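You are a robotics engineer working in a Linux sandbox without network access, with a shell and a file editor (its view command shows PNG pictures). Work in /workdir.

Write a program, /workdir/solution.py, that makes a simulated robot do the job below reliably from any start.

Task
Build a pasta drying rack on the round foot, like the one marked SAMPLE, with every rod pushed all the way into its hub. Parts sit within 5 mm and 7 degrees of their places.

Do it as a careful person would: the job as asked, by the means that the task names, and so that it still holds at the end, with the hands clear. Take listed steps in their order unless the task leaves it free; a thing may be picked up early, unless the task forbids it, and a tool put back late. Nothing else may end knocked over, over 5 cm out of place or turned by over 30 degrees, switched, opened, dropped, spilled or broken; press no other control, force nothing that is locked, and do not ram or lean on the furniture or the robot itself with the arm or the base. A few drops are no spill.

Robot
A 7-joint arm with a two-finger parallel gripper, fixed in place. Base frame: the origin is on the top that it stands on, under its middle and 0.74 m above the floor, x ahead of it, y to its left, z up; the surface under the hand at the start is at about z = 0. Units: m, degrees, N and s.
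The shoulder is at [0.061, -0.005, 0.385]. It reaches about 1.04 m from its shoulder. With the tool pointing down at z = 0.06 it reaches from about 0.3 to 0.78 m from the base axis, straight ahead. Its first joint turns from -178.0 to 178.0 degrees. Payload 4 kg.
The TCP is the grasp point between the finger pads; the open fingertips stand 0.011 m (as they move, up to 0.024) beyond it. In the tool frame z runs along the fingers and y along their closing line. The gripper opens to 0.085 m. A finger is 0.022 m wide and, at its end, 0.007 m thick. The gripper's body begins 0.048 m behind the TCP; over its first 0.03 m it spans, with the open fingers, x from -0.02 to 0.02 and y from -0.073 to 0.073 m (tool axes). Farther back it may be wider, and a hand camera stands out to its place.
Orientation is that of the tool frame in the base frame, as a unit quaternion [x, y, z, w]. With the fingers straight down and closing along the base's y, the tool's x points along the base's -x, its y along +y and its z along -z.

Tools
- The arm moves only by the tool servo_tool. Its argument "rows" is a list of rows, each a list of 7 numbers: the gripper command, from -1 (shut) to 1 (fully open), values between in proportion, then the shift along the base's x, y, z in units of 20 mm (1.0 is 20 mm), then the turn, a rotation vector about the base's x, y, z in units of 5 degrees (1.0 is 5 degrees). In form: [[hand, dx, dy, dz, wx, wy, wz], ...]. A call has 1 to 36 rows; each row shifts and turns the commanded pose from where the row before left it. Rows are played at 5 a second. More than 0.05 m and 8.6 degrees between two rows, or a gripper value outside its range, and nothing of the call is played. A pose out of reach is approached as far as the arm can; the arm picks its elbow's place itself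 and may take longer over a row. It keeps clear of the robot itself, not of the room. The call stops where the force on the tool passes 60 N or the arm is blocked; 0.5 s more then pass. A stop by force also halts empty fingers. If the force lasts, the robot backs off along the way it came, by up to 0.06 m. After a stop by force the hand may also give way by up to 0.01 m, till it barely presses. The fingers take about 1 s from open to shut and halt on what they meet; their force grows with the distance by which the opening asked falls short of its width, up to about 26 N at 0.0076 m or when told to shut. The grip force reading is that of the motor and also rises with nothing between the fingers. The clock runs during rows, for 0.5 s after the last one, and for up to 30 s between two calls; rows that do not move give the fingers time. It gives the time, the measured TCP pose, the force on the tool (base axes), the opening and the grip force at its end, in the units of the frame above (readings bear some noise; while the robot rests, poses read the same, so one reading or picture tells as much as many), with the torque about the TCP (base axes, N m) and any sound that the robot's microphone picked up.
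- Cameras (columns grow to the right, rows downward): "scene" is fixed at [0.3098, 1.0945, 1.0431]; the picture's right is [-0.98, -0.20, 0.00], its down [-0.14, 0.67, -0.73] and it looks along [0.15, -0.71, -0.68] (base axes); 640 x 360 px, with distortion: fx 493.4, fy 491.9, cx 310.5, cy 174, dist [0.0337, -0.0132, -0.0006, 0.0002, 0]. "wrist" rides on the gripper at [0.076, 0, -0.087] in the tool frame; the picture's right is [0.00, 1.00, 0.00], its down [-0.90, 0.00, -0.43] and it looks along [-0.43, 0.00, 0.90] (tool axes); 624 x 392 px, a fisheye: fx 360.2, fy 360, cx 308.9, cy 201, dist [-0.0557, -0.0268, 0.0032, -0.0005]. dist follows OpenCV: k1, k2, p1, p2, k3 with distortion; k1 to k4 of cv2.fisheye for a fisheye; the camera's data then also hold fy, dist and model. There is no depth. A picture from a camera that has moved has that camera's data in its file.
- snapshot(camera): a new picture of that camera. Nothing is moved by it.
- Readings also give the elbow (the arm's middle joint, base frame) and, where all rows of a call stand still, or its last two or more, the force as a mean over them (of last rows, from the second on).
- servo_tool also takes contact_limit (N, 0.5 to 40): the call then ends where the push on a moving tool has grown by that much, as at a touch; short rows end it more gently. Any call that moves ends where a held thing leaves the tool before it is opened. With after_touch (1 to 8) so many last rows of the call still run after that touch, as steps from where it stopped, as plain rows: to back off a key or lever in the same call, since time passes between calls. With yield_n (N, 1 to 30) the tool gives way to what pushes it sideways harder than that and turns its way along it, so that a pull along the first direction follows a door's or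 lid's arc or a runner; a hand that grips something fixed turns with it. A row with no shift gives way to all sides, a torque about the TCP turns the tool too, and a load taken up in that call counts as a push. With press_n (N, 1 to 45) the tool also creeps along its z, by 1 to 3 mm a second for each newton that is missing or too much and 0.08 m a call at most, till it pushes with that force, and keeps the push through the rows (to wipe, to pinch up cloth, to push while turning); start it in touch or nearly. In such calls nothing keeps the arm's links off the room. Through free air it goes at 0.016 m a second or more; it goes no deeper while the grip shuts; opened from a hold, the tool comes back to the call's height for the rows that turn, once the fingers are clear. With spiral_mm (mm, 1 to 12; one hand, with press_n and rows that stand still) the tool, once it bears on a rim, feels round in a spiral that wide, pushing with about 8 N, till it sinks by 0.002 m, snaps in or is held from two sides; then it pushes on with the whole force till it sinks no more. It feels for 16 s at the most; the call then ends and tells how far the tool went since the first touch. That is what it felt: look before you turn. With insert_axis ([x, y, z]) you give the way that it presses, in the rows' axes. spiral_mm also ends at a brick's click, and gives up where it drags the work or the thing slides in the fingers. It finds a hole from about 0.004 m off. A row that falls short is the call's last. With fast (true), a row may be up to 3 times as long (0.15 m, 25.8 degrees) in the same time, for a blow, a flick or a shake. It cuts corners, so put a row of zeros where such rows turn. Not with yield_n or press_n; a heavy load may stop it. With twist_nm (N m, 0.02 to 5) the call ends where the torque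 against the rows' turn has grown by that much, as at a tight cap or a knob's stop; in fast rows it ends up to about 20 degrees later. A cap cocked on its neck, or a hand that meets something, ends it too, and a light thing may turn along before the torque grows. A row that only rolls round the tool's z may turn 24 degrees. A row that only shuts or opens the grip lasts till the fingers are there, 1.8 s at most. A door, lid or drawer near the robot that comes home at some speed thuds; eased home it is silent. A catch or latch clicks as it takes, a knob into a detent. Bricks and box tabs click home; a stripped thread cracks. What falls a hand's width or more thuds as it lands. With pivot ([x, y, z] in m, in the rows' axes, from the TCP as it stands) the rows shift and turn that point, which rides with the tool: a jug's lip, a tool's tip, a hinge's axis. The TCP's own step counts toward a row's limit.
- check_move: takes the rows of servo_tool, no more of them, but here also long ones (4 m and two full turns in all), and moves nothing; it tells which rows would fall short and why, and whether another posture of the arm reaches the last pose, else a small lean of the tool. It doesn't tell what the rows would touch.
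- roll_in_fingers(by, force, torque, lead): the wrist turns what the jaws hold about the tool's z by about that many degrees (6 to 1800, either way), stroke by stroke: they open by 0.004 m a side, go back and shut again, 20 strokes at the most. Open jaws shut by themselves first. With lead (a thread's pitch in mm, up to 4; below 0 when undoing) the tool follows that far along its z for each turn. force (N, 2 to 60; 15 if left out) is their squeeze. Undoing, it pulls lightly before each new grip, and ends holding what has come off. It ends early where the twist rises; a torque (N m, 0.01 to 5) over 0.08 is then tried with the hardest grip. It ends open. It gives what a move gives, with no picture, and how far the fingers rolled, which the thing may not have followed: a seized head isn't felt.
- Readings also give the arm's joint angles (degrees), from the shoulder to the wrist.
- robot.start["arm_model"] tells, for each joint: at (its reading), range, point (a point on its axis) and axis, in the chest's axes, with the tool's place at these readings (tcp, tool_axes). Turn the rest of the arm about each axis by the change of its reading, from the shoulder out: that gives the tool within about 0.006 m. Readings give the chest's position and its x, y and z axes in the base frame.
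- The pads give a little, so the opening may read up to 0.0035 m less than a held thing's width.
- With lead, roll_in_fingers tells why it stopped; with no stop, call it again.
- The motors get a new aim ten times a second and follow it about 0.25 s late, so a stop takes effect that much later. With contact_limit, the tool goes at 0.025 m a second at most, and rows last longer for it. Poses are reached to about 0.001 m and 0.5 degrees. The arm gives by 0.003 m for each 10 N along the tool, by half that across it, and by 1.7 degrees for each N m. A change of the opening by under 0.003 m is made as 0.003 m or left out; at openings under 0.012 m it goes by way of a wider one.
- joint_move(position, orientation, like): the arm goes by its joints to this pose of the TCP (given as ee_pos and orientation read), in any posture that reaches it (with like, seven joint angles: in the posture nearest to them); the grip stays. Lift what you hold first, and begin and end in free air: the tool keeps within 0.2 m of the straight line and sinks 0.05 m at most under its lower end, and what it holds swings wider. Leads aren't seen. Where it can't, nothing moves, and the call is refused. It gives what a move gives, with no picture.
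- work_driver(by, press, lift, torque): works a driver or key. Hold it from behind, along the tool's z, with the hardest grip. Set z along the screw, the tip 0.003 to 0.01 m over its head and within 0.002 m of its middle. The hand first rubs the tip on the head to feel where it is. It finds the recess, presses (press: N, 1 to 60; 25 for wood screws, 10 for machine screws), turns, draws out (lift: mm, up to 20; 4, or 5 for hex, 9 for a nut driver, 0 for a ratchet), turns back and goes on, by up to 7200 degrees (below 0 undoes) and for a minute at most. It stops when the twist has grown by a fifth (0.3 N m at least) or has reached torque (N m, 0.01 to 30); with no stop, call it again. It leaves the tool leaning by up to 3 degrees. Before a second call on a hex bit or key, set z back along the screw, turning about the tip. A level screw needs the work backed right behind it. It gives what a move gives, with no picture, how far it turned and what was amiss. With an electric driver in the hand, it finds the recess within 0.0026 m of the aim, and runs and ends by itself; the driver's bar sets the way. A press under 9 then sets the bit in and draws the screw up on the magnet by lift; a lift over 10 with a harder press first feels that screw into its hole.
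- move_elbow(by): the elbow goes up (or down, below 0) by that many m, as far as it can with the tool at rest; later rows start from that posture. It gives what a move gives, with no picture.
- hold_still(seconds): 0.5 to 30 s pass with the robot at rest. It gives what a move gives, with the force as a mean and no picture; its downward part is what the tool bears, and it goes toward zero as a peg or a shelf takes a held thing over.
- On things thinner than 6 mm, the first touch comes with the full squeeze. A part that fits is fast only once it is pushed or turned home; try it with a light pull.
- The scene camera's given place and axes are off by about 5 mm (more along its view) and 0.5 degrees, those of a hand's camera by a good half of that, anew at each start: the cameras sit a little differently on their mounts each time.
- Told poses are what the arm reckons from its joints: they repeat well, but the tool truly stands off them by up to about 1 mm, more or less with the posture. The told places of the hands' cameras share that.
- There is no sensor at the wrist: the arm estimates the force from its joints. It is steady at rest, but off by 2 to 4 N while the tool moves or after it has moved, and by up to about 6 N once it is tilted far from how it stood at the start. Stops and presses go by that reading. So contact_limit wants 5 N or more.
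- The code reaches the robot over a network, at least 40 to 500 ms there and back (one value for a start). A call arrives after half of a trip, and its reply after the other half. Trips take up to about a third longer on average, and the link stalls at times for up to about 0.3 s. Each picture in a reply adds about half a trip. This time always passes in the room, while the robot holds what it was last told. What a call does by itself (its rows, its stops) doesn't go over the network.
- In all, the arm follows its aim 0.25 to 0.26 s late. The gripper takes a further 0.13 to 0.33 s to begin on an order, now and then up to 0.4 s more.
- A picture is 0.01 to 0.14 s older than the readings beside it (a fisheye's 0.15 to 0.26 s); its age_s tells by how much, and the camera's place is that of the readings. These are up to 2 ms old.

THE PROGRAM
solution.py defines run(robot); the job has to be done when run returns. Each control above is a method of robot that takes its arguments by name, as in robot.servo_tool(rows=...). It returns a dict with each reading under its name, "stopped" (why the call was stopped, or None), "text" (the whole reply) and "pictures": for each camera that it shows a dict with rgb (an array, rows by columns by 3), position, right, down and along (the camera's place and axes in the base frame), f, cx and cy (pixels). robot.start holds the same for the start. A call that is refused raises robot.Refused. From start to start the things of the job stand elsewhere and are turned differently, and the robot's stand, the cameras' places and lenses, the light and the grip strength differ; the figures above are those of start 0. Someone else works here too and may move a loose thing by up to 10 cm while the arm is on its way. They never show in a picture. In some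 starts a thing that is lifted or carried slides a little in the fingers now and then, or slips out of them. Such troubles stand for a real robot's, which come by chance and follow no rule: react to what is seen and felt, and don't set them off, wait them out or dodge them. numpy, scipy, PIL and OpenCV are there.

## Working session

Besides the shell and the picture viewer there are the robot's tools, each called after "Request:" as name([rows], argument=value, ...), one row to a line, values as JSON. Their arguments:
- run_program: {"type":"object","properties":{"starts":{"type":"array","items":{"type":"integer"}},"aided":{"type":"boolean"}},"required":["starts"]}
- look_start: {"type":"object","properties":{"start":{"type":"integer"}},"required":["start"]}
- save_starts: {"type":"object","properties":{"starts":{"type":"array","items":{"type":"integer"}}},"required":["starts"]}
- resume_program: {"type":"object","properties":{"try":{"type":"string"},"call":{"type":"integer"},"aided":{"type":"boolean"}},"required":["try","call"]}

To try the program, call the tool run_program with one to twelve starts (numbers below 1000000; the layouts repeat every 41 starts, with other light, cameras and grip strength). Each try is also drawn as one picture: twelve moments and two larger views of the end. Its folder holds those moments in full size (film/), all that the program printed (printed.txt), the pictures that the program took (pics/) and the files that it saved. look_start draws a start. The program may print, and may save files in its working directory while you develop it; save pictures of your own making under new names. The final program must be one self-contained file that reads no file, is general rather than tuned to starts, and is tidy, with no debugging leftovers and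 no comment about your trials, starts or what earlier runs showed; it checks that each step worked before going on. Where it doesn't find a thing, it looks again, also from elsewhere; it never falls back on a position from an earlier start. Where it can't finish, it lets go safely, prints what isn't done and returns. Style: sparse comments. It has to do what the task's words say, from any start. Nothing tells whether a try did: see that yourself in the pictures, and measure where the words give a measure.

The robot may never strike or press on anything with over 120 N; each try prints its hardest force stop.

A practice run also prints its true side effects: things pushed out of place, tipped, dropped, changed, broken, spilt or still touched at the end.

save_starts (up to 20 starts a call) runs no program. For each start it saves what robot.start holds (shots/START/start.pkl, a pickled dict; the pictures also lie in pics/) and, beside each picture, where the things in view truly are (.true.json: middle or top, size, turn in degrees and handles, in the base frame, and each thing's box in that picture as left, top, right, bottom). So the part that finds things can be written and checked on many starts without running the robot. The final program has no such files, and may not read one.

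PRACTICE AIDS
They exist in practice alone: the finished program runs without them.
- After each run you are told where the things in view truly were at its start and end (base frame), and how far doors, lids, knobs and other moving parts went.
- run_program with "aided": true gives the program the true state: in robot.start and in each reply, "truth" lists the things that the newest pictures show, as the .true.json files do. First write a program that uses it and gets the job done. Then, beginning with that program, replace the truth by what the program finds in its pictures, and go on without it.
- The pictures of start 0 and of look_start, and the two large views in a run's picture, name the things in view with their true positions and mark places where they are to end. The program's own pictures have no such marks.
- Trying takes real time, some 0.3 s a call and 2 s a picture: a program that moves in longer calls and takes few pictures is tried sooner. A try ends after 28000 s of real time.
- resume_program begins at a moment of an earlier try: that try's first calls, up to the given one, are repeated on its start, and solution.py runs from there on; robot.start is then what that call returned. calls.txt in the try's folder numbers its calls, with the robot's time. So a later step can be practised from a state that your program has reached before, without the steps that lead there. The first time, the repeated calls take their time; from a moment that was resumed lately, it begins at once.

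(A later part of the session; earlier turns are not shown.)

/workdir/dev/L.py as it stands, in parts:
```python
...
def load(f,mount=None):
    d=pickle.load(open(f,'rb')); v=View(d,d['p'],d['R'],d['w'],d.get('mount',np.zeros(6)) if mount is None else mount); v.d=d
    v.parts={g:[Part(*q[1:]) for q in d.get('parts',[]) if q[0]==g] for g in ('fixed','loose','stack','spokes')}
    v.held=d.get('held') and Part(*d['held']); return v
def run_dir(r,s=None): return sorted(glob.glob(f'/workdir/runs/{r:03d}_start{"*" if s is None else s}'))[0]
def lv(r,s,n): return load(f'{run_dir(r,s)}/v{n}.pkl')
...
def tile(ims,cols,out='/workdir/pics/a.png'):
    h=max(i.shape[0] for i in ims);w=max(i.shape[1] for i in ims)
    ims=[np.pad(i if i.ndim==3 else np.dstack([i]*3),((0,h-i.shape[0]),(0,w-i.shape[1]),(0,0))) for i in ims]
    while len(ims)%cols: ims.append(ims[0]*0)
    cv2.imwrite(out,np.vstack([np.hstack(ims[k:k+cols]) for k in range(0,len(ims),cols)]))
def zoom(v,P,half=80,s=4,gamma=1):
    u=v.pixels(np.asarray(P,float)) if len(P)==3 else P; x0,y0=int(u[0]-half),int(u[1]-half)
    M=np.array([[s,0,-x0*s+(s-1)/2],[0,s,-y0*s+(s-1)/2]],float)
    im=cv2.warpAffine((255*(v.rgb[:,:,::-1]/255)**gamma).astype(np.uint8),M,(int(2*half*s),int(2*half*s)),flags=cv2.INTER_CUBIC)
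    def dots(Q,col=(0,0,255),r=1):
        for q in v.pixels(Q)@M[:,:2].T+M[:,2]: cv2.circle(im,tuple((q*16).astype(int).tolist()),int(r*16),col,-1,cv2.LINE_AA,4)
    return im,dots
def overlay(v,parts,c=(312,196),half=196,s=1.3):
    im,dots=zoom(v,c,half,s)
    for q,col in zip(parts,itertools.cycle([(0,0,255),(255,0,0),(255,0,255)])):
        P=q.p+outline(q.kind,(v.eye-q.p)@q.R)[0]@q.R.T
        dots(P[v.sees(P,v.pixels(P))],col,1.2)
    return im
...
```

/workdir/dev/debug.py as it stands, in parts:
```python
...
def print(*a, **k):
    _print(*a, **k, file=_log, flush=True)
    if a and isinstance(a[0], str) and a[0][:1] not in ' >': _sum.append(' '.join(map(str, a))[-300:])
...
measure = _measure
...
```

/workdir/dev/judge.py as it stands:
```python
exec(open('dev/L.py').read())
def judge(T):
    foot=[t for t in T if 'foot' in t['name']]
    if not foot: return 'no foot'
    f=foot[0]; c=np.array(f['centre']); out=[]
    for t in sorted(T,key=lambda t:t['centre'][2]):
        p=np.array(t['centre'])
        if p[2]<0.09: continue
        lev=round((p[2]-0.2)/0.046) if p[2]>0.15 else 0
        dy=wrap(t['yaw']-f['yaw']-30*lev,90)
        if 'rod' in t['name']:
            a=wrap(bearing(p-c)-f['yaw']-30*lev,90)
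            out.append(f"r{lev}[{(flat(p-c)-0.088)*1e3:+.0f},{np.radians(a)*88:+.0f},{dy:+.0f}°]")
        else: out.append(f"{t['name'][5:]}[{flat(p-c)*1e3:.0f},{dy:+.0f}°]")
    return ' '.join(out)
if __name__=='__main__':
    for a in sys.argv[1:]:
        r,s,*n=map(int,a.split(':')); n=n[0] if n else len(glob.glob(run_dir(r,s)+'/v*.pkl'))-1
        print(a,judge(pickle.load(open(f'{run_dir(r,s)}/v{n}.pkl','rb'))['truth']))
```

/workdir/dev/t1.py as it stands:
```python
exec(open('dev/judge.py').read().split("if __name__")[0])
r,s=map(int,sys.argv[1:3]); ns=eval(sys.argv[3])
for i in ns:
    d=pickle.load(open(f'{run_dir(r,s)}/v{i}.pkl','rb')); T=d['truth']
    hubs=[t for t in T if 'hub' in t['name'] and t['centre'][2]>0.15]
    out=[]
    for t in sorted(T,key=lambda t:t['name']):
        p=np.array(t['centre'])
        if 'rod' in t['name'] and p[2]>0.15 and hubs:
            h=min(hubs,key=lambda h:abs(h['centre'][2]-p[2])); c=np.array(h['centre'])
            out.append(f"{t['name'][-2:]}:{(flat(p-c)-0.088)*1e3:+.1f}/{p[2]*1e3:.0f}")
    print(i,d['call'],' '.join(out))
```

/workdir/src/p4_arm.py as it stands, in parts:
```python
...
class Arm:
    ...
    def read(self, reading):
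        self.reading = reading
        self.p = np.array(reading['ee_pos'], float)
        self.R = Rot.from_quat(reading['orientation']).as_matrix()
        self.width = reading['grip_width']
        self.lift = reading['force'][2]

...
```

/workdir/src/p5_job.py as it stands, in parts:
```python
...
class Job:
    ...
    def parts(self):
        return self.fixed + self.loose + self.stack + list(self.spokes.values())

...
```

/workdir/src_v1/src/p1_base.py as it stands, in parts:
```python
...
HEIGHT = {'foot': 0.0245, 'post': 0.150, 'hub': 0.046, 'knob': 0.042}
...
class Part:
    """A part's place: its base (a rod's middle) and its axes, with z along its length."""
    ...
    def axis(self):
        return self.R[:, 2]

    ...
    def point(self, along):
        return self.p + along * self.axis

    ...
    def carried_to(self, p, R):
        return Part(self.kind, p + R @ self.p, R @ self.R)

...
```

```bash
cd /workdir && sed -n '470,675p' runs/032_start1/log.txt | grep -vE 'fit_spoke' | cut -c1-175 | sed -n '8,200p' | sed 's/array//' | head -120
```

```text
    play False injected miss [-16.3  -8.6  -0.5] pose [-16.    0.1   0. ] F [-1.0, 0.8, 0.7] [-25.5, 11.7, -3.8, 96.5, 0.7, 71.9, 22.2]
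Setback: the knob slipped out of the fingers.
> recover t=1345
> on_rack knob[ 414.2 -143.7  357. ]y0.5 t=1347
      m [v176] q0.36 knob[ 430.7 -135.3  310.9]y-0.0 d[ 0.  -0.3 -1.6] tilt 0.0
> check_rack t=1349
      m [v177,v178] q0.84 hub[ 430.3 -135.5  266.5]y-2.0 d[-0.3 -0.4 -0. ] tilt 0.0
> seek knob [ 0.4142 -0.1437  0.377 ] t=1358
> identify knob [ 0.4142 -0.1437  0.377 ] t=1358
    fit_fallen knob [v179,v180] [ 0.4142 -0.1437  0.    ] -> [0.6863,knob[ 407.7 -154.1   14. ]y119.3] (([0.87, 0.49, 0.09]), '')
Setback: found no free way for the arm.
> recover t=1374
> check_rack t=1385
      m [v182,v183] q0.80 hub[ 430.4 -135.4  266.5]y-2.0 d[ 0.1  0.1 -0. ] tilt 0.0
> add_part knob t=1396
> seek knob t=1396
> identify knob [ 0.2075 -0.5795  0.    ] t=1423
    fit_fallen knob [v191,v192] [ 0.2075 -0.5795  0.    ] -> [0.6173,knob[ 197.3 -589.4   28.1]y137.1] (([ 0.59,  0.65, -0.47]), '')
    elbow 0.018 [-59.1, 62.6, 33.6] [-64.7, 60.7, 17.6] None
    fit_fallen knob [v193,v194] [ 0.2092 -0.5764  0.    ] -> [0.5517,knob[ 207.5 -581.5   13.3]y89.9] (([ 0.09, -0.03,  1.  ]), '')
> identify knob [ 0.2072 -0.5796  0.    ] t=1454
    fit_fallen knob [v195,v196] [ 0.2072 -0.5796  0.    ] -> [0.6049,knob[ 198.1 -590.1   31. ]y137.4] (([ 0.59,  0.66, -0.47]), '')
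    fit_fallen knob [v197,v198] [ 0.2099 -0.577   0.    ] -> [0.5517,knob[ 207.2 -579.4    5.1]y89.9] (([ 0.03, -0.08,  1.  ]), '')
> identify knob [ 0.1002 -0.26    0.    ] t=1476
    fit_fallen knob [v199,v200] [ 0.1002 -0.26    0.    ] -> [0.3455,knob[  45.6 -124.9   29.1]y90.7] (([ 1.  ,  0.01, -0.03]), '')
> identify knob [0.4548 0.3096 0.    ] t=1493
    elbow 0.034 [12.0, 50.7, -42.6] [22.3, 45.3, -19.0] None
    fit_fallen knob [v201,v202] [0.4548 0.3096 0.    ] -> [0.4407,knob[466.7 327.5  10. ]y-59.5] (([-0.86, -0.5 ,  0.1 ]), '')
    fit_fallen knob [v203,v204] [0.4496 0.3175 0.    ] -> [0.4000,knob[544.2 181.9  28.7]y165.6] (([ 0.22,  0.85, -0.48]), '')
> identify knob [ 0.5452 -0.2255  0.    ] t=1524
    elbow 0.014 [-17.4, 48.9, 31.4] [-22.2, 47.6, 20.8] None
    fit_fallen knob [v205,v206] [ 0.5452 -0.2255  0.    ] -> [0.5513,knob[ 443.7 -210.1   11.6]y-163.0] (([-0.29,  0.96,  0.04]), '')
    fit_fallen knob [v207,v208] [ 0.4379 -0.191   0.    ] -> [0.4426,knob[ 453.9 -167.1   18.3]y28.2] (([ 0.47, -0.88, -0.04]), '')
> identify knob [ 0.4316 -0.1347 -0.    ] t=1559
    fit_fallen knob [v209,v210] [ 0.4316 -0.1347  0.    ] -> [0.3718,knob[ 381.8 -113.5   23.8]y-165.4] (([-0.22,  0.83, -0.51]), '')
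> identify knob [ 0.565 -0.316  0.018] t=1581
    fit_fallen knob [v211,v212] [ 0.565 -0.316  0.   ] -> [0.5102,knob[ 421.9 -204.8   31.1]y106.2] (([ 0.84,  0.25, -0.47]), '')
    fit_fallen knob [v213,v214] [ 0.4388 -0.1998  0.    ] -> [0.5294,knob[ 397.  -129.2   36.5]y-167.9] (([-0.17,  0.87, -0.46]), '')
> identify knob [0.475 0.239 0.018] t=1609
    fit_fallen knob [v215,v216] [0.475 0.239 0.   ] -> [0.5405,knob[470.6 322.9  27.1]y-59.7] (([-0.86, -0.5 ,  0.03]), '')
    fit_fallen knob [v217,v218] [0.4533 0.3128 0.    ] -> [0.3867,knob[465.3 324.5  13.7]y-70.8] (([-0.94, -0.33,  0.04]), '')
Setback: a knob was not found.
> recover t=1644
> check_rack t=1648
      m [v220,v221] q0.92 hub[ 430.4 -135.3  266.5]y-2.0 d[-0.   0.1 -0. ] tilt 0.0
> add_part knob t=1661
> seek knob t=1661
> identify knob [ 0.206  -0.5793  0.    ] t=1688
    elbow 0.014 [-48.8, 49.5, 31.2] [-53.0, 48.2, 21.7] None
    elbow 0.016 [-55.6, 55.8, 34.5] [-60.5, 54.0, 20.7] None
    fit_fallen knob [v229,v230] [ 0.206  -0.5793  0.    ] -> [0.5962,knob[ 192.  -586.8   15.5]y124.6] (([ 0.82,  0.57, -0.01]), '')
    fit_fallen knob [v231,v232] [ 0.2084 -0.5755  0.    ] -> [0.6897,knob[ 209.2 -581.2    8.8]y90.0] (([-0.  , -0.05,  1.  ]), '')
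      m [v233] q0.60 knob[ 209.4 -582.2    8.8]y0.0 d[ 0.2 -0.9 -0. ] tilt 0.0
      m [v233] q0.45 knob[ 211.5 -575.     0. ]y-0.0 d[0.5 0.5 0. ] tilt 0.0
    play True None miss [-0.1 -0.1 -0. ] pose [-105.6   -7.5    0. ] F [-0.8, 0.7, 0.2] 
  pick knob[ 209.4 -582.2    8.8]y0.0 f -> None w=0.0316 pose=[   0.209   -0.584    0.041 -105.602   -7.5      0.   ] q=[-71.2, 68.4, 14.9, 60.5, -20.1, 60.2, -16.4] knob[ 2.3
      m [v234] q0.62 knob[ 210.4 -577.4   87.3]y-105.6 d[2.1 7.6 3.8] tilt 1.5
  feel v234 -> True knob[-6.   0.  29.9]y0.2 ax[-0.103 -0.003 -0.995] lp=-5.9
      m [v235] q0.88 knob[ 477.1 -110.6  359.2]y-152.3 ax[-0.005 -0.007  1.   ] d[2.8 1.4 2.3] tilt 0.3
  feel v235 -> True knob[-9.4 -0.1 27.9]y0.2 ax[-0.097 -0.003 -0.995] lp=-5.6
      m [v235] q0.84 hub[ 429.6 -135.5  266.5]y-2.0 d[-0.8 -0.3  0. ] tilt 0.0
    play False None miss [ 3.6 -1.7 13.7] pose [-196.    -5.6    0. ] F [-1.8, 1.2, 33.6] [6.9, 9.8, 32.7, 108.4, -7.5, 56.7, -167.3]
    play False stopped in row 8: the force on the tool changed by miss [ 0.2 -0.5 12.5] pose [-192.    -5.6    0. ] F [1.2, 0.7, 0.6] [5.8, 10.2, 32.2, 107.9, -8.1, 58.2, -162
    play False stopped in row 15: the force on the tool changed b miss [ 4.5 -3.  16.4] pose [-192.    -5.6    0. ] F [-0.8, 0.6, 1.7] [5.5, 10.1, 32.2, 109.1, -8.8, 55.6, -16
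      m [v236] q0.38 knob[ 432.8 -138.3  318.5]y167.8 ax[-0.023  0.001  1.   ] d[-1.6  0.3 -0.7] tilt 0.5
      m [v236] q0.29 knob[ 434.6 -138.6  319.2]y167.8 ax[-0.032  0.003  0.999] d[ 0.1 -0.   0. ] tilt 0.0
  feel v236 -> False knob[-9.4 -0.1 27.9]y0.2 ax[-0.097 -0.003 -0.995] lp=-5.6
> straighten t=1764
  let_go -> knob[ 431.3 -135.4  319.4]y167.9 ax[-0.03   0.002  1.   ] pose=[   0.41    -0.131    0.416 -191.954   -7.253   -0.068] q=[7.8, 4.0, 32.1, 101.7, -4.1, 67.8, -166.5
      m [v237] q0.27 knob[ 431.3 -135.2  311.3]y0.0 d[-0.   0.2 -1.2] tilt 0.0
Setback: the knob does not sit on its peg.
> recover t=1771
> on_rack knob[ 431.3 -135.4  319.4]y167.9 ax[-0.03   0.002  1.   ] t=1774
      m [v240] q0.25 knob[ 429.6 -135.5  312.9]y-0.0 d[0.  0.1 0.4] tilt 0.0
> check_rack t=1781
      m [v241,v242] q0.82 hub[ 431.  -135.3  266.5]y-2.0 d[ 1.4  0.3 -0. ] tilt 0.0
      m [v243,v244] q0.74 hub[ 431.8 -135.1  266.5]y-2.0 d[ 0.7  0.2 -0. ] tilt 0.0
> seek knob [ 0.4307 -0.1353  0.3394] t=1798
> identify knob [ 0.4307 -0.1353  0.3394] t=1798
    fit_fallen knob [v245,v246] [ 0.4307 -0.1353  0.    ] -> [0.4259,knob[373.7 -82.3  17.1]y57.6] (([ 0.84, -0.54, -0.03]), '')
    elbow 0.017 [6.5, 37.8, -33.2] [16.8, 34.6, -15.2] None
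    elbow 0.033 [61.5, 50.8, 37.2] [45.6, 45.8, 14.3] None
    fit_fallen knob [v247,v248] [ 0.3906 -0.093   0.    ] -> [0.5000,knob[ 460.2 -149.1   39.6]y12.4] (([ 0.16, -0.82, -0.55]), '')
    elbow 0.035 [65.5, -24.5, 83.9] [67.0, -9.9, 103.8] None
> identify knob [-0.0525 -0.4952  0.    ] t=1888
    elbow 0.026 [133.0, -22.5, 93.2] [141.1, -11.8, 116.7] None
    fit_fallen knob [v256,v257] [-0.0525 -0.4952  0.    ] -> [0.2264,knob[  30.  -451.5   39.4]y149.5] (([ 0.44,  0.75, -0.49]), '')
> identify knob [ 0.1108 -0.2654  0.    ] t=1910
    elbow 0.034 [131.0, -28.2, 112.7] [151.5, -16.9, 145.0] None
    fit_fallen knob [v258,v259] [ 0.1108 -0.2654  0.    ] -> [0.2295,knob[  43.8 -126.5   27.3]y90.8] (([ 1.  ,  0.01, -0.02]), '')
> identify knob [ 0.5418 -0.2266  0.    ] t=1930
    elbow 0.09 [108.2, -58.8, 111.4] [128.8, -42.8, 162.2] None
    elbow 0.014 [141.8, -60.4, 147.8] [146.1, -58.6, 162.5] None
    fit_fallen knob [v260,v261] [ 0.5418 -0.2266  0.    ] -> [0.5366,knob[ 475.9 -199.4   14.9]y-152.5] (([-0.46,  0.89, -0.02]), '')
    elbow 0.044 [111.2, -58.2, 132.2] [125.3, -50.8, 165.7] None
    elbow 0.044 [113.9, -65.3, 136.2] [127.0, -58.5, 166.8] None
    elbow 0.014 [115.6, -51.1, 152.0] [120.5, -49.5, 161.4] None
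    elbow 0.029 [99.6, -60.8, 146.8] [111.3, -56.4, 168.2] None
    fit_fallen knob [v262,v263] [ 0.4667 -0.1816  0.    ] -> [0.4286,knob[ 368.5 -116.4   15.6]y-0.7] (([-0.01, -1.  ,  0.03]), '')
> identify knob [ 0.5991 -0.3942  0.    ] t=1975
    elbow 0.014 [117.7, -49.6, 147.4] [124.2, -47.4, 163.5] None
    elbow 0.014 [122.3, -47.4, 148.7] [128.4, -45.3, 161.7] None
    elbow 0.013 [135.2, -51.0, 149.8] [139.6, -49.3, 160.4] None
    fit_fallen knob [v264,v265] [ 0.5991 -0.3942  0.    ] -> [0.4211,knob[ 607.6 -394.8    0.5]y90.0 ax[0.006 0.008 1.   ]] (([0.01, 0.01, 1.  ]), '')
    elbow 0.026 [126.9, -52.7, 141.2] [137.0, -48.4, 163.0] None
    elbow 0.025 [121.5, -52.9, 143.7] [130.9, -49.0, 162.3] None
    elbow 0.016 [135.2, -58.2, 150.7] [140.2, -56.3, 162.9] None
    fit_fallen knob [v266,v267] [ 0.6077 -0.3946  0.    ] -> [0.4286,knob[ 511.5 -240.8   14.7]y-15.5] (([-0.27, -0.96, -0.01]), '')
> identify knob [0.525  0.1555 0.    ] t=2010
    elbow 0.035 [150.3, -51.9, 131.6] [161.5, -45.9, 159.4] None
    elbow 0.04 [165.0, -42.2, 127.0] [174.8, -36.1, 146.3] None
    elbow 0.03 [166.2, -47.5, 136.2] [172.5, -43.9, 149.9] None
    fit_fallen knob [v268,v269] [0.525  0.1555 0.    ] -> [0.4074,knob[396.2 272.8  27.4]y133.1] (([ 0.73,  0.68, -0.02]), '')
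> identify knob [ 0.4329 -0.1344 -0.    ] t=2029
    elbow 0.032 [155.4, -42.6, 131.1] [168.3, -36.4, 156.3] None
    elbow 0.024 [157.2, -41.7, 139.8] [170.1, -37.0, 162.1] None
    elbow 0.027 [163.8, -38.4, 134.4] [169.5, -35.3, 145.0] None
    elbow 0.04 [165.3, -49.7, 134.3] [174.1, -44.8, 151.1] None
    fit_fallen knob [v270,v271] [ 0.4329 -0.1344  0.    ] -> [0.6078,knob[392.3 -64.7  13.7]y30.4] (([ 0.51, -0.86,  0.03]), '')
    elbow 0.073 [153.4, -47.6, 114.0] [170.4, -33.9, 149.2] None
```

```bash
cd /workdir && python - <<'E'
import pickle
for n in (233,236,240,245,246,247,248,249,250,251,270):
    d=pickle.load(open(f'/workdir/runs/032_start1/v{n}.pkl','rb')); print(n,d['call'],d['p'].round(2),d['q'],[(t['centre'],t['tilt']) for t in d['truth'] if 'knob' in t['name']])
E
grep -rn "joint_move" runs/02[5-9]*/calls.txt runs/03[01]*/calls.txt 2>/dev/null | head -3 | cut -c1-300;  grep -rn -i "refus" runs/02[5-9]*/log.txt runs/03[01]*/log.txt | head -3 | cut -c1-400;  grep -nE '^>|^Set|INJECT|play False|^Giv' runs/032_start9/log.txt | cut -c1-170 | awk '!/> recover|> check_rack|> on_rack|> straighten|> identify/' | head -50
```

```text
233 806 [ 0.21 -0.59  0.11] [-71.4, 62.9, 15.8, 58.8, -18.9, 67.1, -17.2] []
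236 826 [ 0.42 -0.14  0.35] [5.5, 10.1, 32.2, 109.1, -8.8, 55.6, -161.5] []
240 837 [ 0.45 -0.14  0.47] [-13.1, 21.3, 11.3, 68.7, -3.4, 100.2, 3.7] []
245 848 [ 0.48 -0.06  0.24] [2.6, 36.0, -2.3, 93.0, 20.1, 67.1, 12.9] []
246 851 [0.44 0.03 0.19] [40.2, 44.7, 11.7, 104.8, 32.2, 61.2, -116.3] []
247 854 [0.39 0.   0.15] [19.7, 42.9, -11.3, 118.4, 49.6, 53.2, -43.3] []
248 860 [0.38 0.01 0.14] [45.6, 45.8, 14.3, 122.2, 40.1, 41.5, -170.2] []
249 865 [ 0.38 -0.32  0.47] [67.0, -9.9, 103.8, 95.2, 13.2, 62.7, -10.4] []
250 867 [ 0.56 -0.23  0.47] [95.4, -13.8, 110.7, 101.8, 27.7, 35.4, -21.8] []
251 869 [ 0.45 -0.07  0.47] [100.0, -12.8, 98.0, 92.5, 14.8, 75.9, -13.0] []
270 939 [ 0.49 -0.06  0.24] [170.1, -37.0, 162.1, 93.4, 29.4, 69.3, 7.4] []
runs/027_start39/log.txt:29:    raise Refused(got["refused"])
runs/027_start39/log.txt:30:Refused: it found no way there; nothing moved
1:> survey t=0
2:> take_stock t=28
13:> place_foot t=75
19:> clear_site t=90
20:> add_part post t=90
35:> add_part hub t=116
50:> add_rod 2 0 t=144
69:> draw_out f t=185
80:> draw_out f t=210
92:> add_rod 2 2 t=235
110:> add_rod 2 1 t=273
117: INJECT rod call 172
118:    play False injected miss [ 63.  -38.9  13.5] pose [-29.4   7.4   0. ] F [-1.2, -0.1, -1.4] [52.0, 20.6, 0.6, 104.4, 9.2, 53.8, -84.4]
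119:Setback: the rod slipped out of the fingers.
126:> seek rod [0.3315 0.3081 0.2749] t=303
130:> add_rod 2 1 t=326
149:> add_rod 2 3 t=369
168:> add_part hub t=409
175: INJECT hub call 253
176:    play False injected miss [ 2.  19.7 22.7] pose [120.6   0.5   0. ] F [-0.8, -1.4, -2.1] [32.7, 17.7, -15.5, 94.9, 4.5, 67.9, 68.1]
177:Setback: the hub slipped out of the fingers.
189:> seek hub [0.3527 0.2927 0.3112] t=450
199:Setback: found no free way for the arm.
209:> add_part hub t=548
225:> add_rod 3 0 t=585
232: INJECT rod call 354
233:    play False injected miss [99.5 -4.2  3. ] pose [-89.6   7.4 -10. ] F [-0.5, 0.3, -3.4] [56.4, 40.5, 18.9, 64.9, -6.1, 87.2, -96.2]
234:Setback: the rod slipped out of the fingers.
245:> seek rod [0.4151 0.3739 0.3104] t=625
249:> add_rod 3 0 t=648
252:Setback: the fingers missed the rod.
261:> seek rod [0.4515 0.2379 0.0059] t=674
265:> add_rod 3 0 t=698
268:Setback: the fingers missed the rod.
277:> seek rod [0.4512 0.2431 0.006 ] t=728
281:> add_rod 3 0 t=752
284:Setback: the fingers missed the rod.
293:> seek rod [0.4465 0.241  0.0057] t=780
297:> add_rod 3 0 t=806
315:> add_rod 3 2 t=844
333:> add_rod 3 1 t=883
351:> add_rod 3 3 t=920
373:> add_part hub t=970
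374:> seek hub t=970
395:Setback: a hub was not found.
409:> push_in [3,0] t=1124
410:> adjust [3,0] t=1124
414:Setback: a rod did not go all the way in.
428:> push_in [3,0] t=1164
429:> adjust [3,0] t=1164
```

```bash
cd /workdir && sed -n '189,199p;245,252p;262,268p;396,428p' runs/032_start9/log.txt | cut -c1-165 | sed 's/array//;s/np.float64//'; python dev/t1.py 32 9 "range(158,200,5)"; grep -n "v10[0-9]\]" runs/032_start9/log.txt | cut -c1-60 | tail -3
```

```text
> seek hub [0.3527 0.2927 0.3112] t=450
> identify hub [0.3527 0.2927 0.3112] t=450
    fit_fallen hub [v79,v80] [0.3527 0.2927 0.    ] -> [0.5152,hub[333.6 275.1  77.9]y90.3 ax[ 0.575  0.009 -0.818]] (([ 0.57,  0.01, -0.82]), '')
    fit_fallen hub [v81,v82] [0.3468 0.2754 0.    ] -> [0.4839,hub[375.6 296.2  -0.3]y90.0] (([ 0.03, -0.02,  1.  ]), '')
> identify hub [ 0.3583 -0.1106  0.    ] t=496
    fit_fallen hub [v90,v91] [ 0.3583 -0.1106  0.    ] -> [0.0000,None] 
> identify hub [ 0.5338 -0.2241  0.    ] t=507
    elbow 0.035 [6.9, 46.1, 54.3] [-6.3, 40.3, 19.8] None
    fit_fallen hub [v92,v93] [ 0.5338 -0.2241  0.    ] -> [0.2818,hub[ 423.1 -185.4   78.2]y-118.5] (([-0.54,  0.26, -0.8 ]), '')
> identify hub [ 0.5593 -0.1956  0.    ] t=522
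Setback: found no free way for the arm.
> seek rod [0.4151 0.3739 0.3104] t=625
> identify rod [0.4151 0.3739 0.3104] t=625
    fit_fallen rod [v111,v112] [0.4151 0.3739 0.    ] -> [0.9420,rod[449.7 242.2   6.5]y115.5] (([-0.43,  0.9 ,  0.05]), '')
    fit_fallen rod [v113,v114] [0.4497 0.2422 0.    ] -> [0.8832,rod[451.7 238.4   5.9]y116.2] (([-0.44,  0.9 , -0.01]), '')
> add_rod 3 0 t=648
      m [v115] q0.89 rod[451.5 237.9   5.9]y116.2 d[-0.2 -0.5 -0. ] tilt 0.1
    play True None miss [ 0.2 -0.1 -0.2] pose [-63.8 -15.  -20. ] F [-2.7, 1.2, -4.5] 
Setback: the fingers missed the rod.
> identify rod [0.4515 0.2379 0.0059] t=674
    fit_fallen rod [v119,v120] [0.4515 0.2379 0.    ] -> [0.9209,rod[451.4 243.4   5.4]y115.7] (([-0.43,  0.9 ,  0.02]), '')
    fit_fallen rod [v121,v122] [0.4514 0.2434 0.    ] -> [0.8595,rod[450.9 245.    6. ]y116.0] (([-0.44,  0.9 , -0.02]), '')
> add_rod 3 0 t=698
      m [v123] q0.99 rod[451.2 243.1   6. ]y116.1 d[ 0.3 -1.9 -0. ] tilt 0.1
    play True None miss [ 0.2 -0.7  0.1] pose [116.1 -15.   20. ] F [0.2, -0.3, -2.6] 
Setback: the fingers missed the rod.
> recover t=1103
> check_rack t=1106
      m [v189,v190] q0.88 hub[325.5 315.9 220.5]y90.4 d[-0.3 -0.2 -0. ] tilt 0.0
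    fit_spoke rod[369.2 392.1 203.5]y-119.4 [v189,v190] -> [0.6596,rod[371.  390.6 200.3]y-121.3] (([-0.52, -0.85,  0.05]), (-0.5))
    fit_spoke rod[282.7 238.8 203.5]y60.6 [v189,v190] -> [1.0000,rod[281.2 240.1 200.2]y59.2] (([0.51, 0.86, 0.05]), (-0.4))
    fit_spoke rod[249.3 358.7 203.5]y-29.4 [v189,v190] -> [0.6458,rod[249.9 361.  200.7]y-31.3] (([ 0.85, -0.52,  0.04]), (0.6))
    fit_spoke rod[402.6 272.2 203.5]y150.6 [v189,v190] -> [1.0000,rod[401.  271.9 200.2]y149.7] (([-0.86,  0.5 ,  0.05]), (-1.2))
    fit_spoke rod[324.9 403.9 249.5]y-89.6 [v189,v190] -> [1.0000,rod[327.8 406.3 246.3]y-92.0] (([-0.03, -1.  ,  0.05]), (2.4))
      m [v191,v192] q0.86 hub[325.3 316.  220.5]y90.4 d[-0.2  0.1 -0. ] tilt 0.0
    fit_spoke rod[324.7 404.  249.5]y-89.6 [v191,v192] -> [0.7083,rod[327.5 407.5 245.8]y-91.9] (([-0.03, -1.  ,  0.05]), (3.5))
    fit_spoke rod[325.9 228.  249.5]y90.4 [v189,v190] -> [1.0000,rod[324.8 227.4 246.5]y89.3] (([0.01, 1.  , 0.04]), (0.6))
    fit_spoke rod[237.3 315.4 249.5]y0.4 ax[1.    0.007 0.   ] [v189,v190] -> [1.0000,rod[237.4 316.2 246.6]y-0.3 ax[ 0.999 -0.006  0.042]] (([ 1.  , -0.01,  0.
    fit_spoke rod[413.3 316.6 249.5]y-179.6 ax[-1.    -0.007  0.   ] [v189,v190] -> [1.0000,rod[414.6 315.8 246.3]y179.8 ax[-0.999  0.004  0.045]] (([-1.  ,  0.
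> push_in [3,0] t=1124
> adjust [3,0] t=1124
    fit_spoke rod[324.7 404.  249.5]y-89.6 [] -> [0.0000,rod[324.7 403.9 246.3]y-89.6] (([ 0.01, -1.  ,  0.05]), (-0.1))
      m [v193,v194] q0.82 hub[325.2 315.7 220.5]y90.4 d[-0.2 -0.3 -0. ] tilt 0.0
    fit_spoke rod[324.6 403.7 249.5]y-89.6 [v193,v194] -> [0.7083,rod[324.8 406.7 245.8]y-89.9] (([ 0.  , -1.  ,  0.05]), (3.0))
Setback: a rod did not go all the way in.
> recover t=1145
> check_rack t=1147
      m [v196,v197] q0.87 hub[325.3 315.4 220.5]y90.4 d[ 0.2 -0.3 -0. ] tilt 0.0
    fit_spoke rod[369.  391.7 203.5]y-119.4 [v196,v197] -> [1.0000,rod[370.8 390.8 200.3]y-121.0] (([-0.51, -0.86,  0.05]), (0.2))
    fit_spoke rod[282.5 238.4 203.5]y60.6 [v196,v197] -> [1.0000,rod[281.2 239.6 200. ]y59.4] (([0.51, 0.86, 0.05]), (-0.5))
    fit_spoke rod[249.1 358.3 203.5]y-29.4 [v196,v197] -> [0.6250,rod[249.4 360.8 200.8]y-31.3] (([ 0.85, -0.52,  0.04]), (0.9))
    fit_spoke rod[402.4 271.8 203.5]y150.6 [v196,v197] -> [1.0000,rod[400.6 271.9 200.2]y150.0] (([-0.87,  0.5 ,  0.05]), (-1.6))
    fit_spoke rod[324.7 403.4 249.5]y-89.6 [v196,v197] -> [1.0000,rod[324.9 406.  246.3]y-89.8] (([ 0.  , -1.  ,  0.05]), (2.6))
      m [v198,v199] q0.88 hub[324.9 315.4 220.5]y90.4 d[-0.4 -0.1 -0. ] tilt 0.0
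    fit_spoke rod[324.3 403.4 249.5]y-89.6 [v198,v199] -> [0.7292,rod[324.5 405.9 245.8]y-89.9] (([ 0.  , -1.  ,  0.05]), (2.5))
    fit_spoke rod[325.5 227.4 249.5]y90.4 [v196,v197] -> [1.0000,rod[324.7 226.9 246.5]y89.6] (([0.01, 1.  , 0.04]), (0.5))
    fit_spoke rod[236.9 314.7 249.5]y0.4 ax[1.    0.007 0.   ] [v196,v197] -> [1.0000,rod[237.5 316.1 247. ]y-0.5 ax[ 0.999 -0.008  0.037]] (([ 1.  , -0.01,  0.
    fit_spoke rod[412.9 316.  249.5]y-179.6 ax[-1.    -0.007  0.   ] [v196,v197] -> [1.0000,rod[414.2 315.4 246.3]y179.9 ax[-0.999  0.001  0.045]] (([-1.  ,  0.
> push_in [3,0] t=1164
158 533 od:+0.0/247 od:+4.0/245 od:+0.3/201 od:-0.2/200 od:-0.0/200 od:+0.7/200 od:+0.0/247
163 551 od:-0.0/247 od:+0.0/247 od:+4.0/245 od:+0.3/201 od:-0.2/200 od:-0.0/200 od:-0.2/200 od:+0.0/247
168 562 od:-0.0/247 od:+0.0/247 od:+4.0/245 od:+0.3/201 od:-0.2/200 od:-0.0/200 od:-0.2/200 od:+0.0/247
173 573 od:-0.0/247 od:+0.0/247 od:+4.0/245 od:+0.3/201 od:-0.2/200 od:-0.0/200 od:-0.2/200 od:+0.0/247
178 588 od:-0.0/247 od:+0.0/247 od:+4.0/245 od:+0.3/201 od:-0.2/200 od:-0.0/200 od:-0.2/200 od:+0.0/247
183 607 od:-0.0/247 od:+0.0/247 od:+4.0/245 od:+0.3/201 od:-0.2/200 od:-0.0/200 od:-0.2/200 od:+0.0/247
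188 620 od:-0.0/247 od:+0.0/247 od:+4.0/245 od:+0.3/201 od:-0.2/200 od:-0.0/200 od:-0.2/200 od:+0.0/247
193 639 od:+0.0/247 od:+0.0/247 od:+4.0/245 od:+0.8/201 od:-0.2/200 od:+0.3/200 od:+0.2/200 od:+0.0/247
198 650 od:+0.0/247 od:+0.0/247 od:+4.0/245 od:+0.8/201 od:-0.2/200 od:+0.3/200 od:+0.2/200 od:+0.0/247
242:    fit_spoke rod[282.2 239.  203.5]y60.6 [v107,v108] ->
243:    fit_spoke rod[248.8 358.9 203.5]y-29.4 [v107,v108] -
244:    fit_spoke rod[402.1 272.5 203.5]y150.6 [v107,v108] -
```

```bash
cd /workdir && python dev/t1.py 32 9 "range(141,158)" | sed 's/od:[-+0-9.]*\/20[01]//g'; sed -n '297,333p' runs/032_start9/log.txt | grep -v '^      m' | cut -c1-165 | sed 's/array//;s/np.float64//'
```

```text
141 467 od:-22.0/312    
142 471 od:+18.0/254    
143 473 od:+3.0/253    
144 478 od:+4.0/245    
145 481 od:+4.0/245    
146 487 od:+4.0/245    
147 490 od:-22.0/308 od:+4.0/245    
148 494 od:+12.0/249 od:+5.0/245    
149 496 od:+0.0/251 od:+5.0/244   od:+0.8/199 
150 501 od:+0.0/247 od:+4.0/245    
151 504 od:+0.0/247 od:+4.0/245    
152 510 od:+0.0/247 od:+4.0/245    
153 513 od:+0.0/247 od:+4.0/245     od:-24.0/307
154 517 od:+0.0/247 od:+4.0/245 od:+0.3/202  od:-0.5/199 od:+0.3/199 od:+16.0/250
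155 519 od:+0.0/247 od:+4.0/245 od:+0.3/202   od:+0.3/199 od:+0.0/251
156 524 od:+0.0/247 od:+4.0/245     od:+0.0/247
157 527 od:+0.0/247 od:+4.0/245     od:+0.0/247
> add_rod 3 0 t=806
    elbow 0.014 [31.5, 62.5, 25.8] [27.1, 61.2, 16.8] None
    play True None miss [2.1 0.1 2. ] pose [-63. -15. -20.] F [0.5, 0.6, -0.8] 
  pick rod[442.7 242.9  -0.2]y117.0 f -> None w=0.0119 pose=[  0.464   0.223   0.028 -62.954 -15.    -20.   ] q=[28.5, 65.3, 14.9, 79.4, -29.4, 62.1, -65.4] rod[-18.
  feel v140 -> True rod[-16.2  -0.   33.4]y1.0 lp=-18.8
  feel v141 -> True rod[-12.4   0.   32.2]y1.0 lp=-18.7
  tip_gap hub[324.9 315.4 220.5]y90.4 -> 0.0143 
  tip_gap hub[324.9 315.4 220.5]y90.4 -> -0.0017 
  let_go -> rod[325.8 403.4 247.2]y-90.8 pose=[  0.326   0.361   0.342 -89.603 -17.231   0.   ] q=[61.4, 14.5, 20.1, 105.8, -22.7, 50.9, -119.2]
    fit_spoke rod[324.1 403.7 249.5]y-89.6 [v144] -> [0.6522,rod[326.3 404.9 246.4]y-91.5] (([-0.03, -1.  ,  0.04]), (1.2))
> add_rod 3 2 t=844
    play True None miss [ 0.8 -0.5 -0.2] pose [ 24.9   7.5 -10. ] F [-0.5, 1.1, -0.5] 
  pick rod[622.4 170.8  18. ]y24.9 f -> None w=0.0119 pose=[  0.637   0.181   0.034  24.855   7.5   -10.   ] q=[25.3, 61.4, 6.0, 81.2, 8.5, 29.8, -4.2] rod[-20.4   0
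  feel v146 -> True rod[-20.3   0.2  13.6]y0.2 ax[0.991 0.003 0.131] lp=7.5
  feel v147 -> True rod[-20.4   0.2  13.6]y0.1 ax[0.991 0.002 0.132] lp=7.6
  tip_gap hub[325.8 315.9 220.5]y90.4 -> 0.0125 
  tip_gap hub[325.8 315.9 220.5]y90.4 -> -0.0001 
  let_go -> rod[326.2 227.7 247.4]y90.2 pose=[ 0.326  0.235  0.333 90.397  9.057  0.   ] q=[5.9, 9.8, -33.1, 112.8, -2.1, 53.2, 53.0]
    fit_spoke rod[326.5 227.5 249.5]y90.4 [v150] -> [1.0000,rod[326.3 226.7 246.5]y90.2] (([-0.  ,  1.  ,  0.04]), (0.8))
> add_rod 3 1 t=883
```

```bash
cd /workdir && for f in runs/0[12]*/log.txt; do grep -B3 "slipped" $f | grep -E "play False" | cut -c1-125 | sed "s|^|$(basename $(dirname $f))|"; done | head -30; grep -c "" /dev/null; grep -h "left the tool" runs/032*/log.txt | cut -c1-100; grep -m3 -B2 -A1 "left the tool" runs/028_start39/calls.txt | cut -c1-420
```

```text
024_start18    play False stopped in row 34: the held thing left the tool; t miss [-0.3 -0.4 -1.6] pose [-28.6  -1.4   0. ] F [-0.3, 0.7
024_start39    play False stopped in row 3: the held thing left the tool; th miss [ 0.   0.1 -0.5] pose [ 43.  -15.2 -10. ] F [-0.6, 1.2
024_start39    play False stopped in row 3: the held thing left the tool; th miss [-0.4 -1.1  0.5] pose [ 43.  -9. -30.] F [1.5, 1.3, 0.
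028_start18    play False stopped in row 4: the held thing left the tool; th miss [-0.9  0.5 -0.2] pose [132.    1.6   0. ] F [0.8, -0.8
028_start3    play False stopped in row 3: the held thing left the tool; th miss [ 0.4  0.  -0.1] pose [39.3  0.   0. ] F [-0.8, -1.5, 
0
    play False stopped in row 17: the held thing left the tool; t miss [-0.  -0.2 -0.2] pose [149.3 
    play False stopped in row 20: the held thing left the tool; t miss [ 0.2  0.5 -0.2] pose [10.1 -
```

```bash
cd /workdir && cat > dev/t9.py <<'E'
exec(open('dev/L.py').read())
import re
for d in sorted(sum((glob.glob(f'runs/{int(a):03d}_*') for a in sys.argv[1:]),[])):
    if not os.path.exists(d+'/log.txt'): continue
    L=open(d+'/log.txt').read().split('\n'); k=9; out=[]; N=0
    for i,l in enumerate(L):
        if l.startswith('  pick '): k=0; z=l[7:35]
        m=re.match(r'  feel v(\d+) ->',l)
        if m:
            k+=1
            if k>2: continue
            n=int(m[1]); e=pickle.load(open(f'{d}/v{n}.pkl','rb'))
            if not e['truth']: continue
            if k==1: held=Part(*e['held']); N+=1
            h=held.carried_to(e['p'],e['R']); c=h.point(0 if h.kind=='rod' else (HEIGHT[h.kind]+.015*(h.kind!='knob'))/2)
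            T=[t for t in e['truth'] if h.kind in t['name']]
            if not T: continue
            t=min(T,key=lambda t:np.linalg.norm(t['centre']-c))
            dd=(t['centre']-c)@e['R']*1e3; dt=t['tilt']-np.degrees(np.arccos(abs(h.axis[2])))
            if 2.2<np.linalg.norm(dd)<40 or np.linalg.norm(dd)<40 and abs(dt)>1.5: out.append(f"{h.kind}{'LS'[k-1]}{n}{dd.round().astype(int)}{dt:+.0f}°")
    print(d[5:],N,' '.join(out))
E
python dev/t9.py 20 21 22 23 24 28 32
```

```text
020_start14 0 
021_start10 0 
022_start10 0 
023_start10 0 
024_start0 0 
024_start14 19 rodL69[-1  1  2]+3° rodS70[0 1 2]+4° rodL92[-3  1  0]+0° rodS93[-3  0  1]+0° rodL98[-3  0  0]+0° rodS99[-3  0  0]+0°
024_start18 6 rodL39[-3  0  0]+0° rodS40[-2  0  0]+0° rodL45[-1  0  4]+7° rodS46[-1  0  3]+7° rodS72[0 0 1]+3°
024_start3 17 hubS55[3 0 7]+1°
024_start34 17 
024_start39 14 rodL154[11  0 -1]+0° rodS155[10  0 -1]+2°
028_start0 19 rodS141[-1  0  0]+4°
028_start18 13 hubS27[1 0 7]+1° hubL54[1 0 4]-0° hubS55[0 0 4]-0° hubS84[-1  0  6]+1° rodL150[-3 -1  2]+2°
028_start3 17 
028_start39 19 rodL52[2 0 0]+0° rodL76[2 1 0]+0°
032_start1 23 rodS97[2 0 1]+0°
032_start13 11 rodL84[-2  0  0]+0° rodS136[1 1 4]-7°
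032_start2 19 rodS119[0 0 0]+3° rodS201[ 0 -1  0]+4°
032_start37 3 postL37[1 0 0]+20°
032_start5 35 rodL125[1 0 1]+5° rodL188[-5  0  0]+0° rodS189[-4  0 -1]+0°
032_start9 14 rodL140[ 1 -1 -7]+3° rodS141[ 1  0 -8]+5°
```

```bash
cd /workdir && for k in hub post knob; do echo -n "$k: "; grep -h -A1 "let_go -> $k\[.* [1-3]\?[0-9][0-9]\.[0-9]\]" runs/02[48]*/log.txt runs/032*/log.txt | grep -oE " q[01]\.[0-9]+ $k" | cut -c3-6 | sort | tr '\n' ' ' | cut -c1-150; echo; done; echo -n "top single: "; grep -h -A1 "feel v.* -> True" runs/028*/log.txt runs/032_start{1,2,9}/log.txt | grep -E "m \[v[0-9]+\] q.* (hub|post)\[.* (24\.5|174\.5|220\.5|266\.5)\]" | grep -oE "q[01]\.[0-9]+" | sort | head -12 | tr '\n' ' '; echo; echo -n "top double: "; grep -hE "m \[v[0-9]+,v[0-9]+\] q.* (hub|post|knob)\[.* (24\.5|174\.5|220\.5|266\.5|312\.5)\]" runs/028_start{0,3,39}/log.txt runs/032_start{1,9}/log.txt | grep -oE "q[01]\.[0-9]+ ..." | sort | head -14 | tr '\n' ' '; sed -n '/> add_part post/,$p' runs/032_start37/log.txt | grep -v "^      m" | cut -c1-200 | sed -n '8,32p'
```

```text
hub: 0.48 0.69 0.83 0.87 0.87 0.88 0.88 0.88 0.89 0.89 0.89 0.91 0.91 0.92 0.92 0.92 0.92 0.92 0.93 0.93 0.94 0.95 0.96 0.96 0.96 0.97 0.97 0.98 0.99 0.99 

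post: 0.70 0.76 0.76 0.77 0.78 0.82 0.83 0.83 0.87 0.88 0.91 0.93 

knob: 0.27 0.92 0.94 0.95 0.95 0.98 

top single: q0.29 q0.63 q0.76 q0.78 q0.78 q0.80 q0.81 q0.82 q0.83 q0.83 q0.83 q0.83 
top double: q0.61 pos q0.69 hub q0.69 pos q0.74 hub q0.75 hub q0.75 hub q0.77 hub q0.78 hub q0.79 hub q0.80 hub q0.80 hub q0.80 hub q0.82 hub q0.82 hub Setback: the post slipped out of the fingers.
> recover t=105
> on_rack post[411.5 156.4  69.8]y32.3 ax[-0.002  0.005  1.   ] t=107
> check_rack t=108
    elbow 0.012 [50.7, 36.5, 30.1] [43.3, 34.8, 18.7] None
> seek post [0.4113 0.1568 0.1498] t=116
> identify post [0.4113 0.1568 0.1498] t=116
    fit_fallen post [v29,v30] [0.4113 0.1568 0.    ] -> [0.8475,post[424.9 181.   43. ]y146.4] (array([ 0.54,  0.82, -0.16]), '')
    fit_fallen post [v31,v32] [0.4685 0.2468 0.    ] -> [0.8477,post[424.8 180.6  45.6]y146.5] (array([ 0.54,  0.82, -0.18]), '')
> add_part post t=136
> shift post[424.8 180.6  45.6]y146.5 [ 0.52  -0.135  0.   ] t=136
Setback: the post is out of reach.
> recover t=136
> check_rack t=142
> add_part post t=149
> shift post[424.8 180.6  45.6]y146.5 [ 0.535 -0.135  0.   ] t=149
    play True None miss [-0.6 -0.1  0.6] pose [ 56.4 -37.5   0. ] F [-0.5, 0.0, -0.4] 
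  pick post[424.8 180.4  45.6]y146.5 f -> None w=0.0264 pose=[  0.474   0.254   0.044  56.415 -37.5     0.   ] q=[38.0, 77.3, -0.8, 49.5, 11.4, 89.6, 14.1] post[-70.5   0.   53.1]y-90.0 ax[ 0.887 -0.0
  feel v37 -> True post[-70.4   0.1  53.1]y-90.0 ax[ 0.887 -0.001 -0.462] lp=62.5
  feel v38 -> True post[-70.3   0.   53.1]y-90.0 ax[ 0.886 -0.001 -0.463] lp=62.4
    play True None miss [ 0.5 -0.   0.1] pose [ 59.1 -27.6   0. ] F [-0.3, -0.1, 1.8] 
  let_go -> post[ 494.4 -203.6   19. ]y149.1 pose=[  0.555  -0.101   0.096  59.134 -27.575   0.   ] q=[3.4, 58.6, 2.5, 79.4, 24.1, 60.0, 41.9]
> shift post[ 493.9 -203.7   20. ]y149.1 [ 0.535 -0.135  0.   ] t=174
    play True None miss [-0.2 -0.3  0.3] pose [ 59.1 -30.    0. ] F [1.0, 0.3, 1.9] 
  pick post[ 494.  -203.1   20. ]y149.1 f -> None w=0.0269 pose=[  0.539  -0.128   0.034  59.091 -30.      0.   ] q=[2.9, 65.0, 4.7, 81.0, 26.5, 53.3, 39.2] post[-69.3   0.   55.2]y-90.0 ax[ 0.868  0.
```

```bash
cd /workdir && cat > dev/t10.py <<'E'
exec(open('dev/L.py').read())
ims=[]
for n,P in ((231,[.209,-.581,.02]),(232,[.209,-.581,.02]),(233,[.209,-.581,.02]),(181,[.4077,-.154,.03])):
    v=lv(32,1,n); ims.append(zoom(v,P,70,3)[0])
for r,s,n in ((28,0,-2),(28,0,-1),(28,3,-2),(28,39,-1)):
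    n+=len(glob.glob(run_dir(r,s)+'/v*.pkl')); v=lv(r,s,n); k=v.parts['stack'][-1]
    q,k=measure(k,[v],[.004,.004,0],[0,0,0]); ims.append(overlay(v,[k],k.middle,42,5))
tile(ims,4)
E
python dev/t10.py
```

```text
(no output)
```

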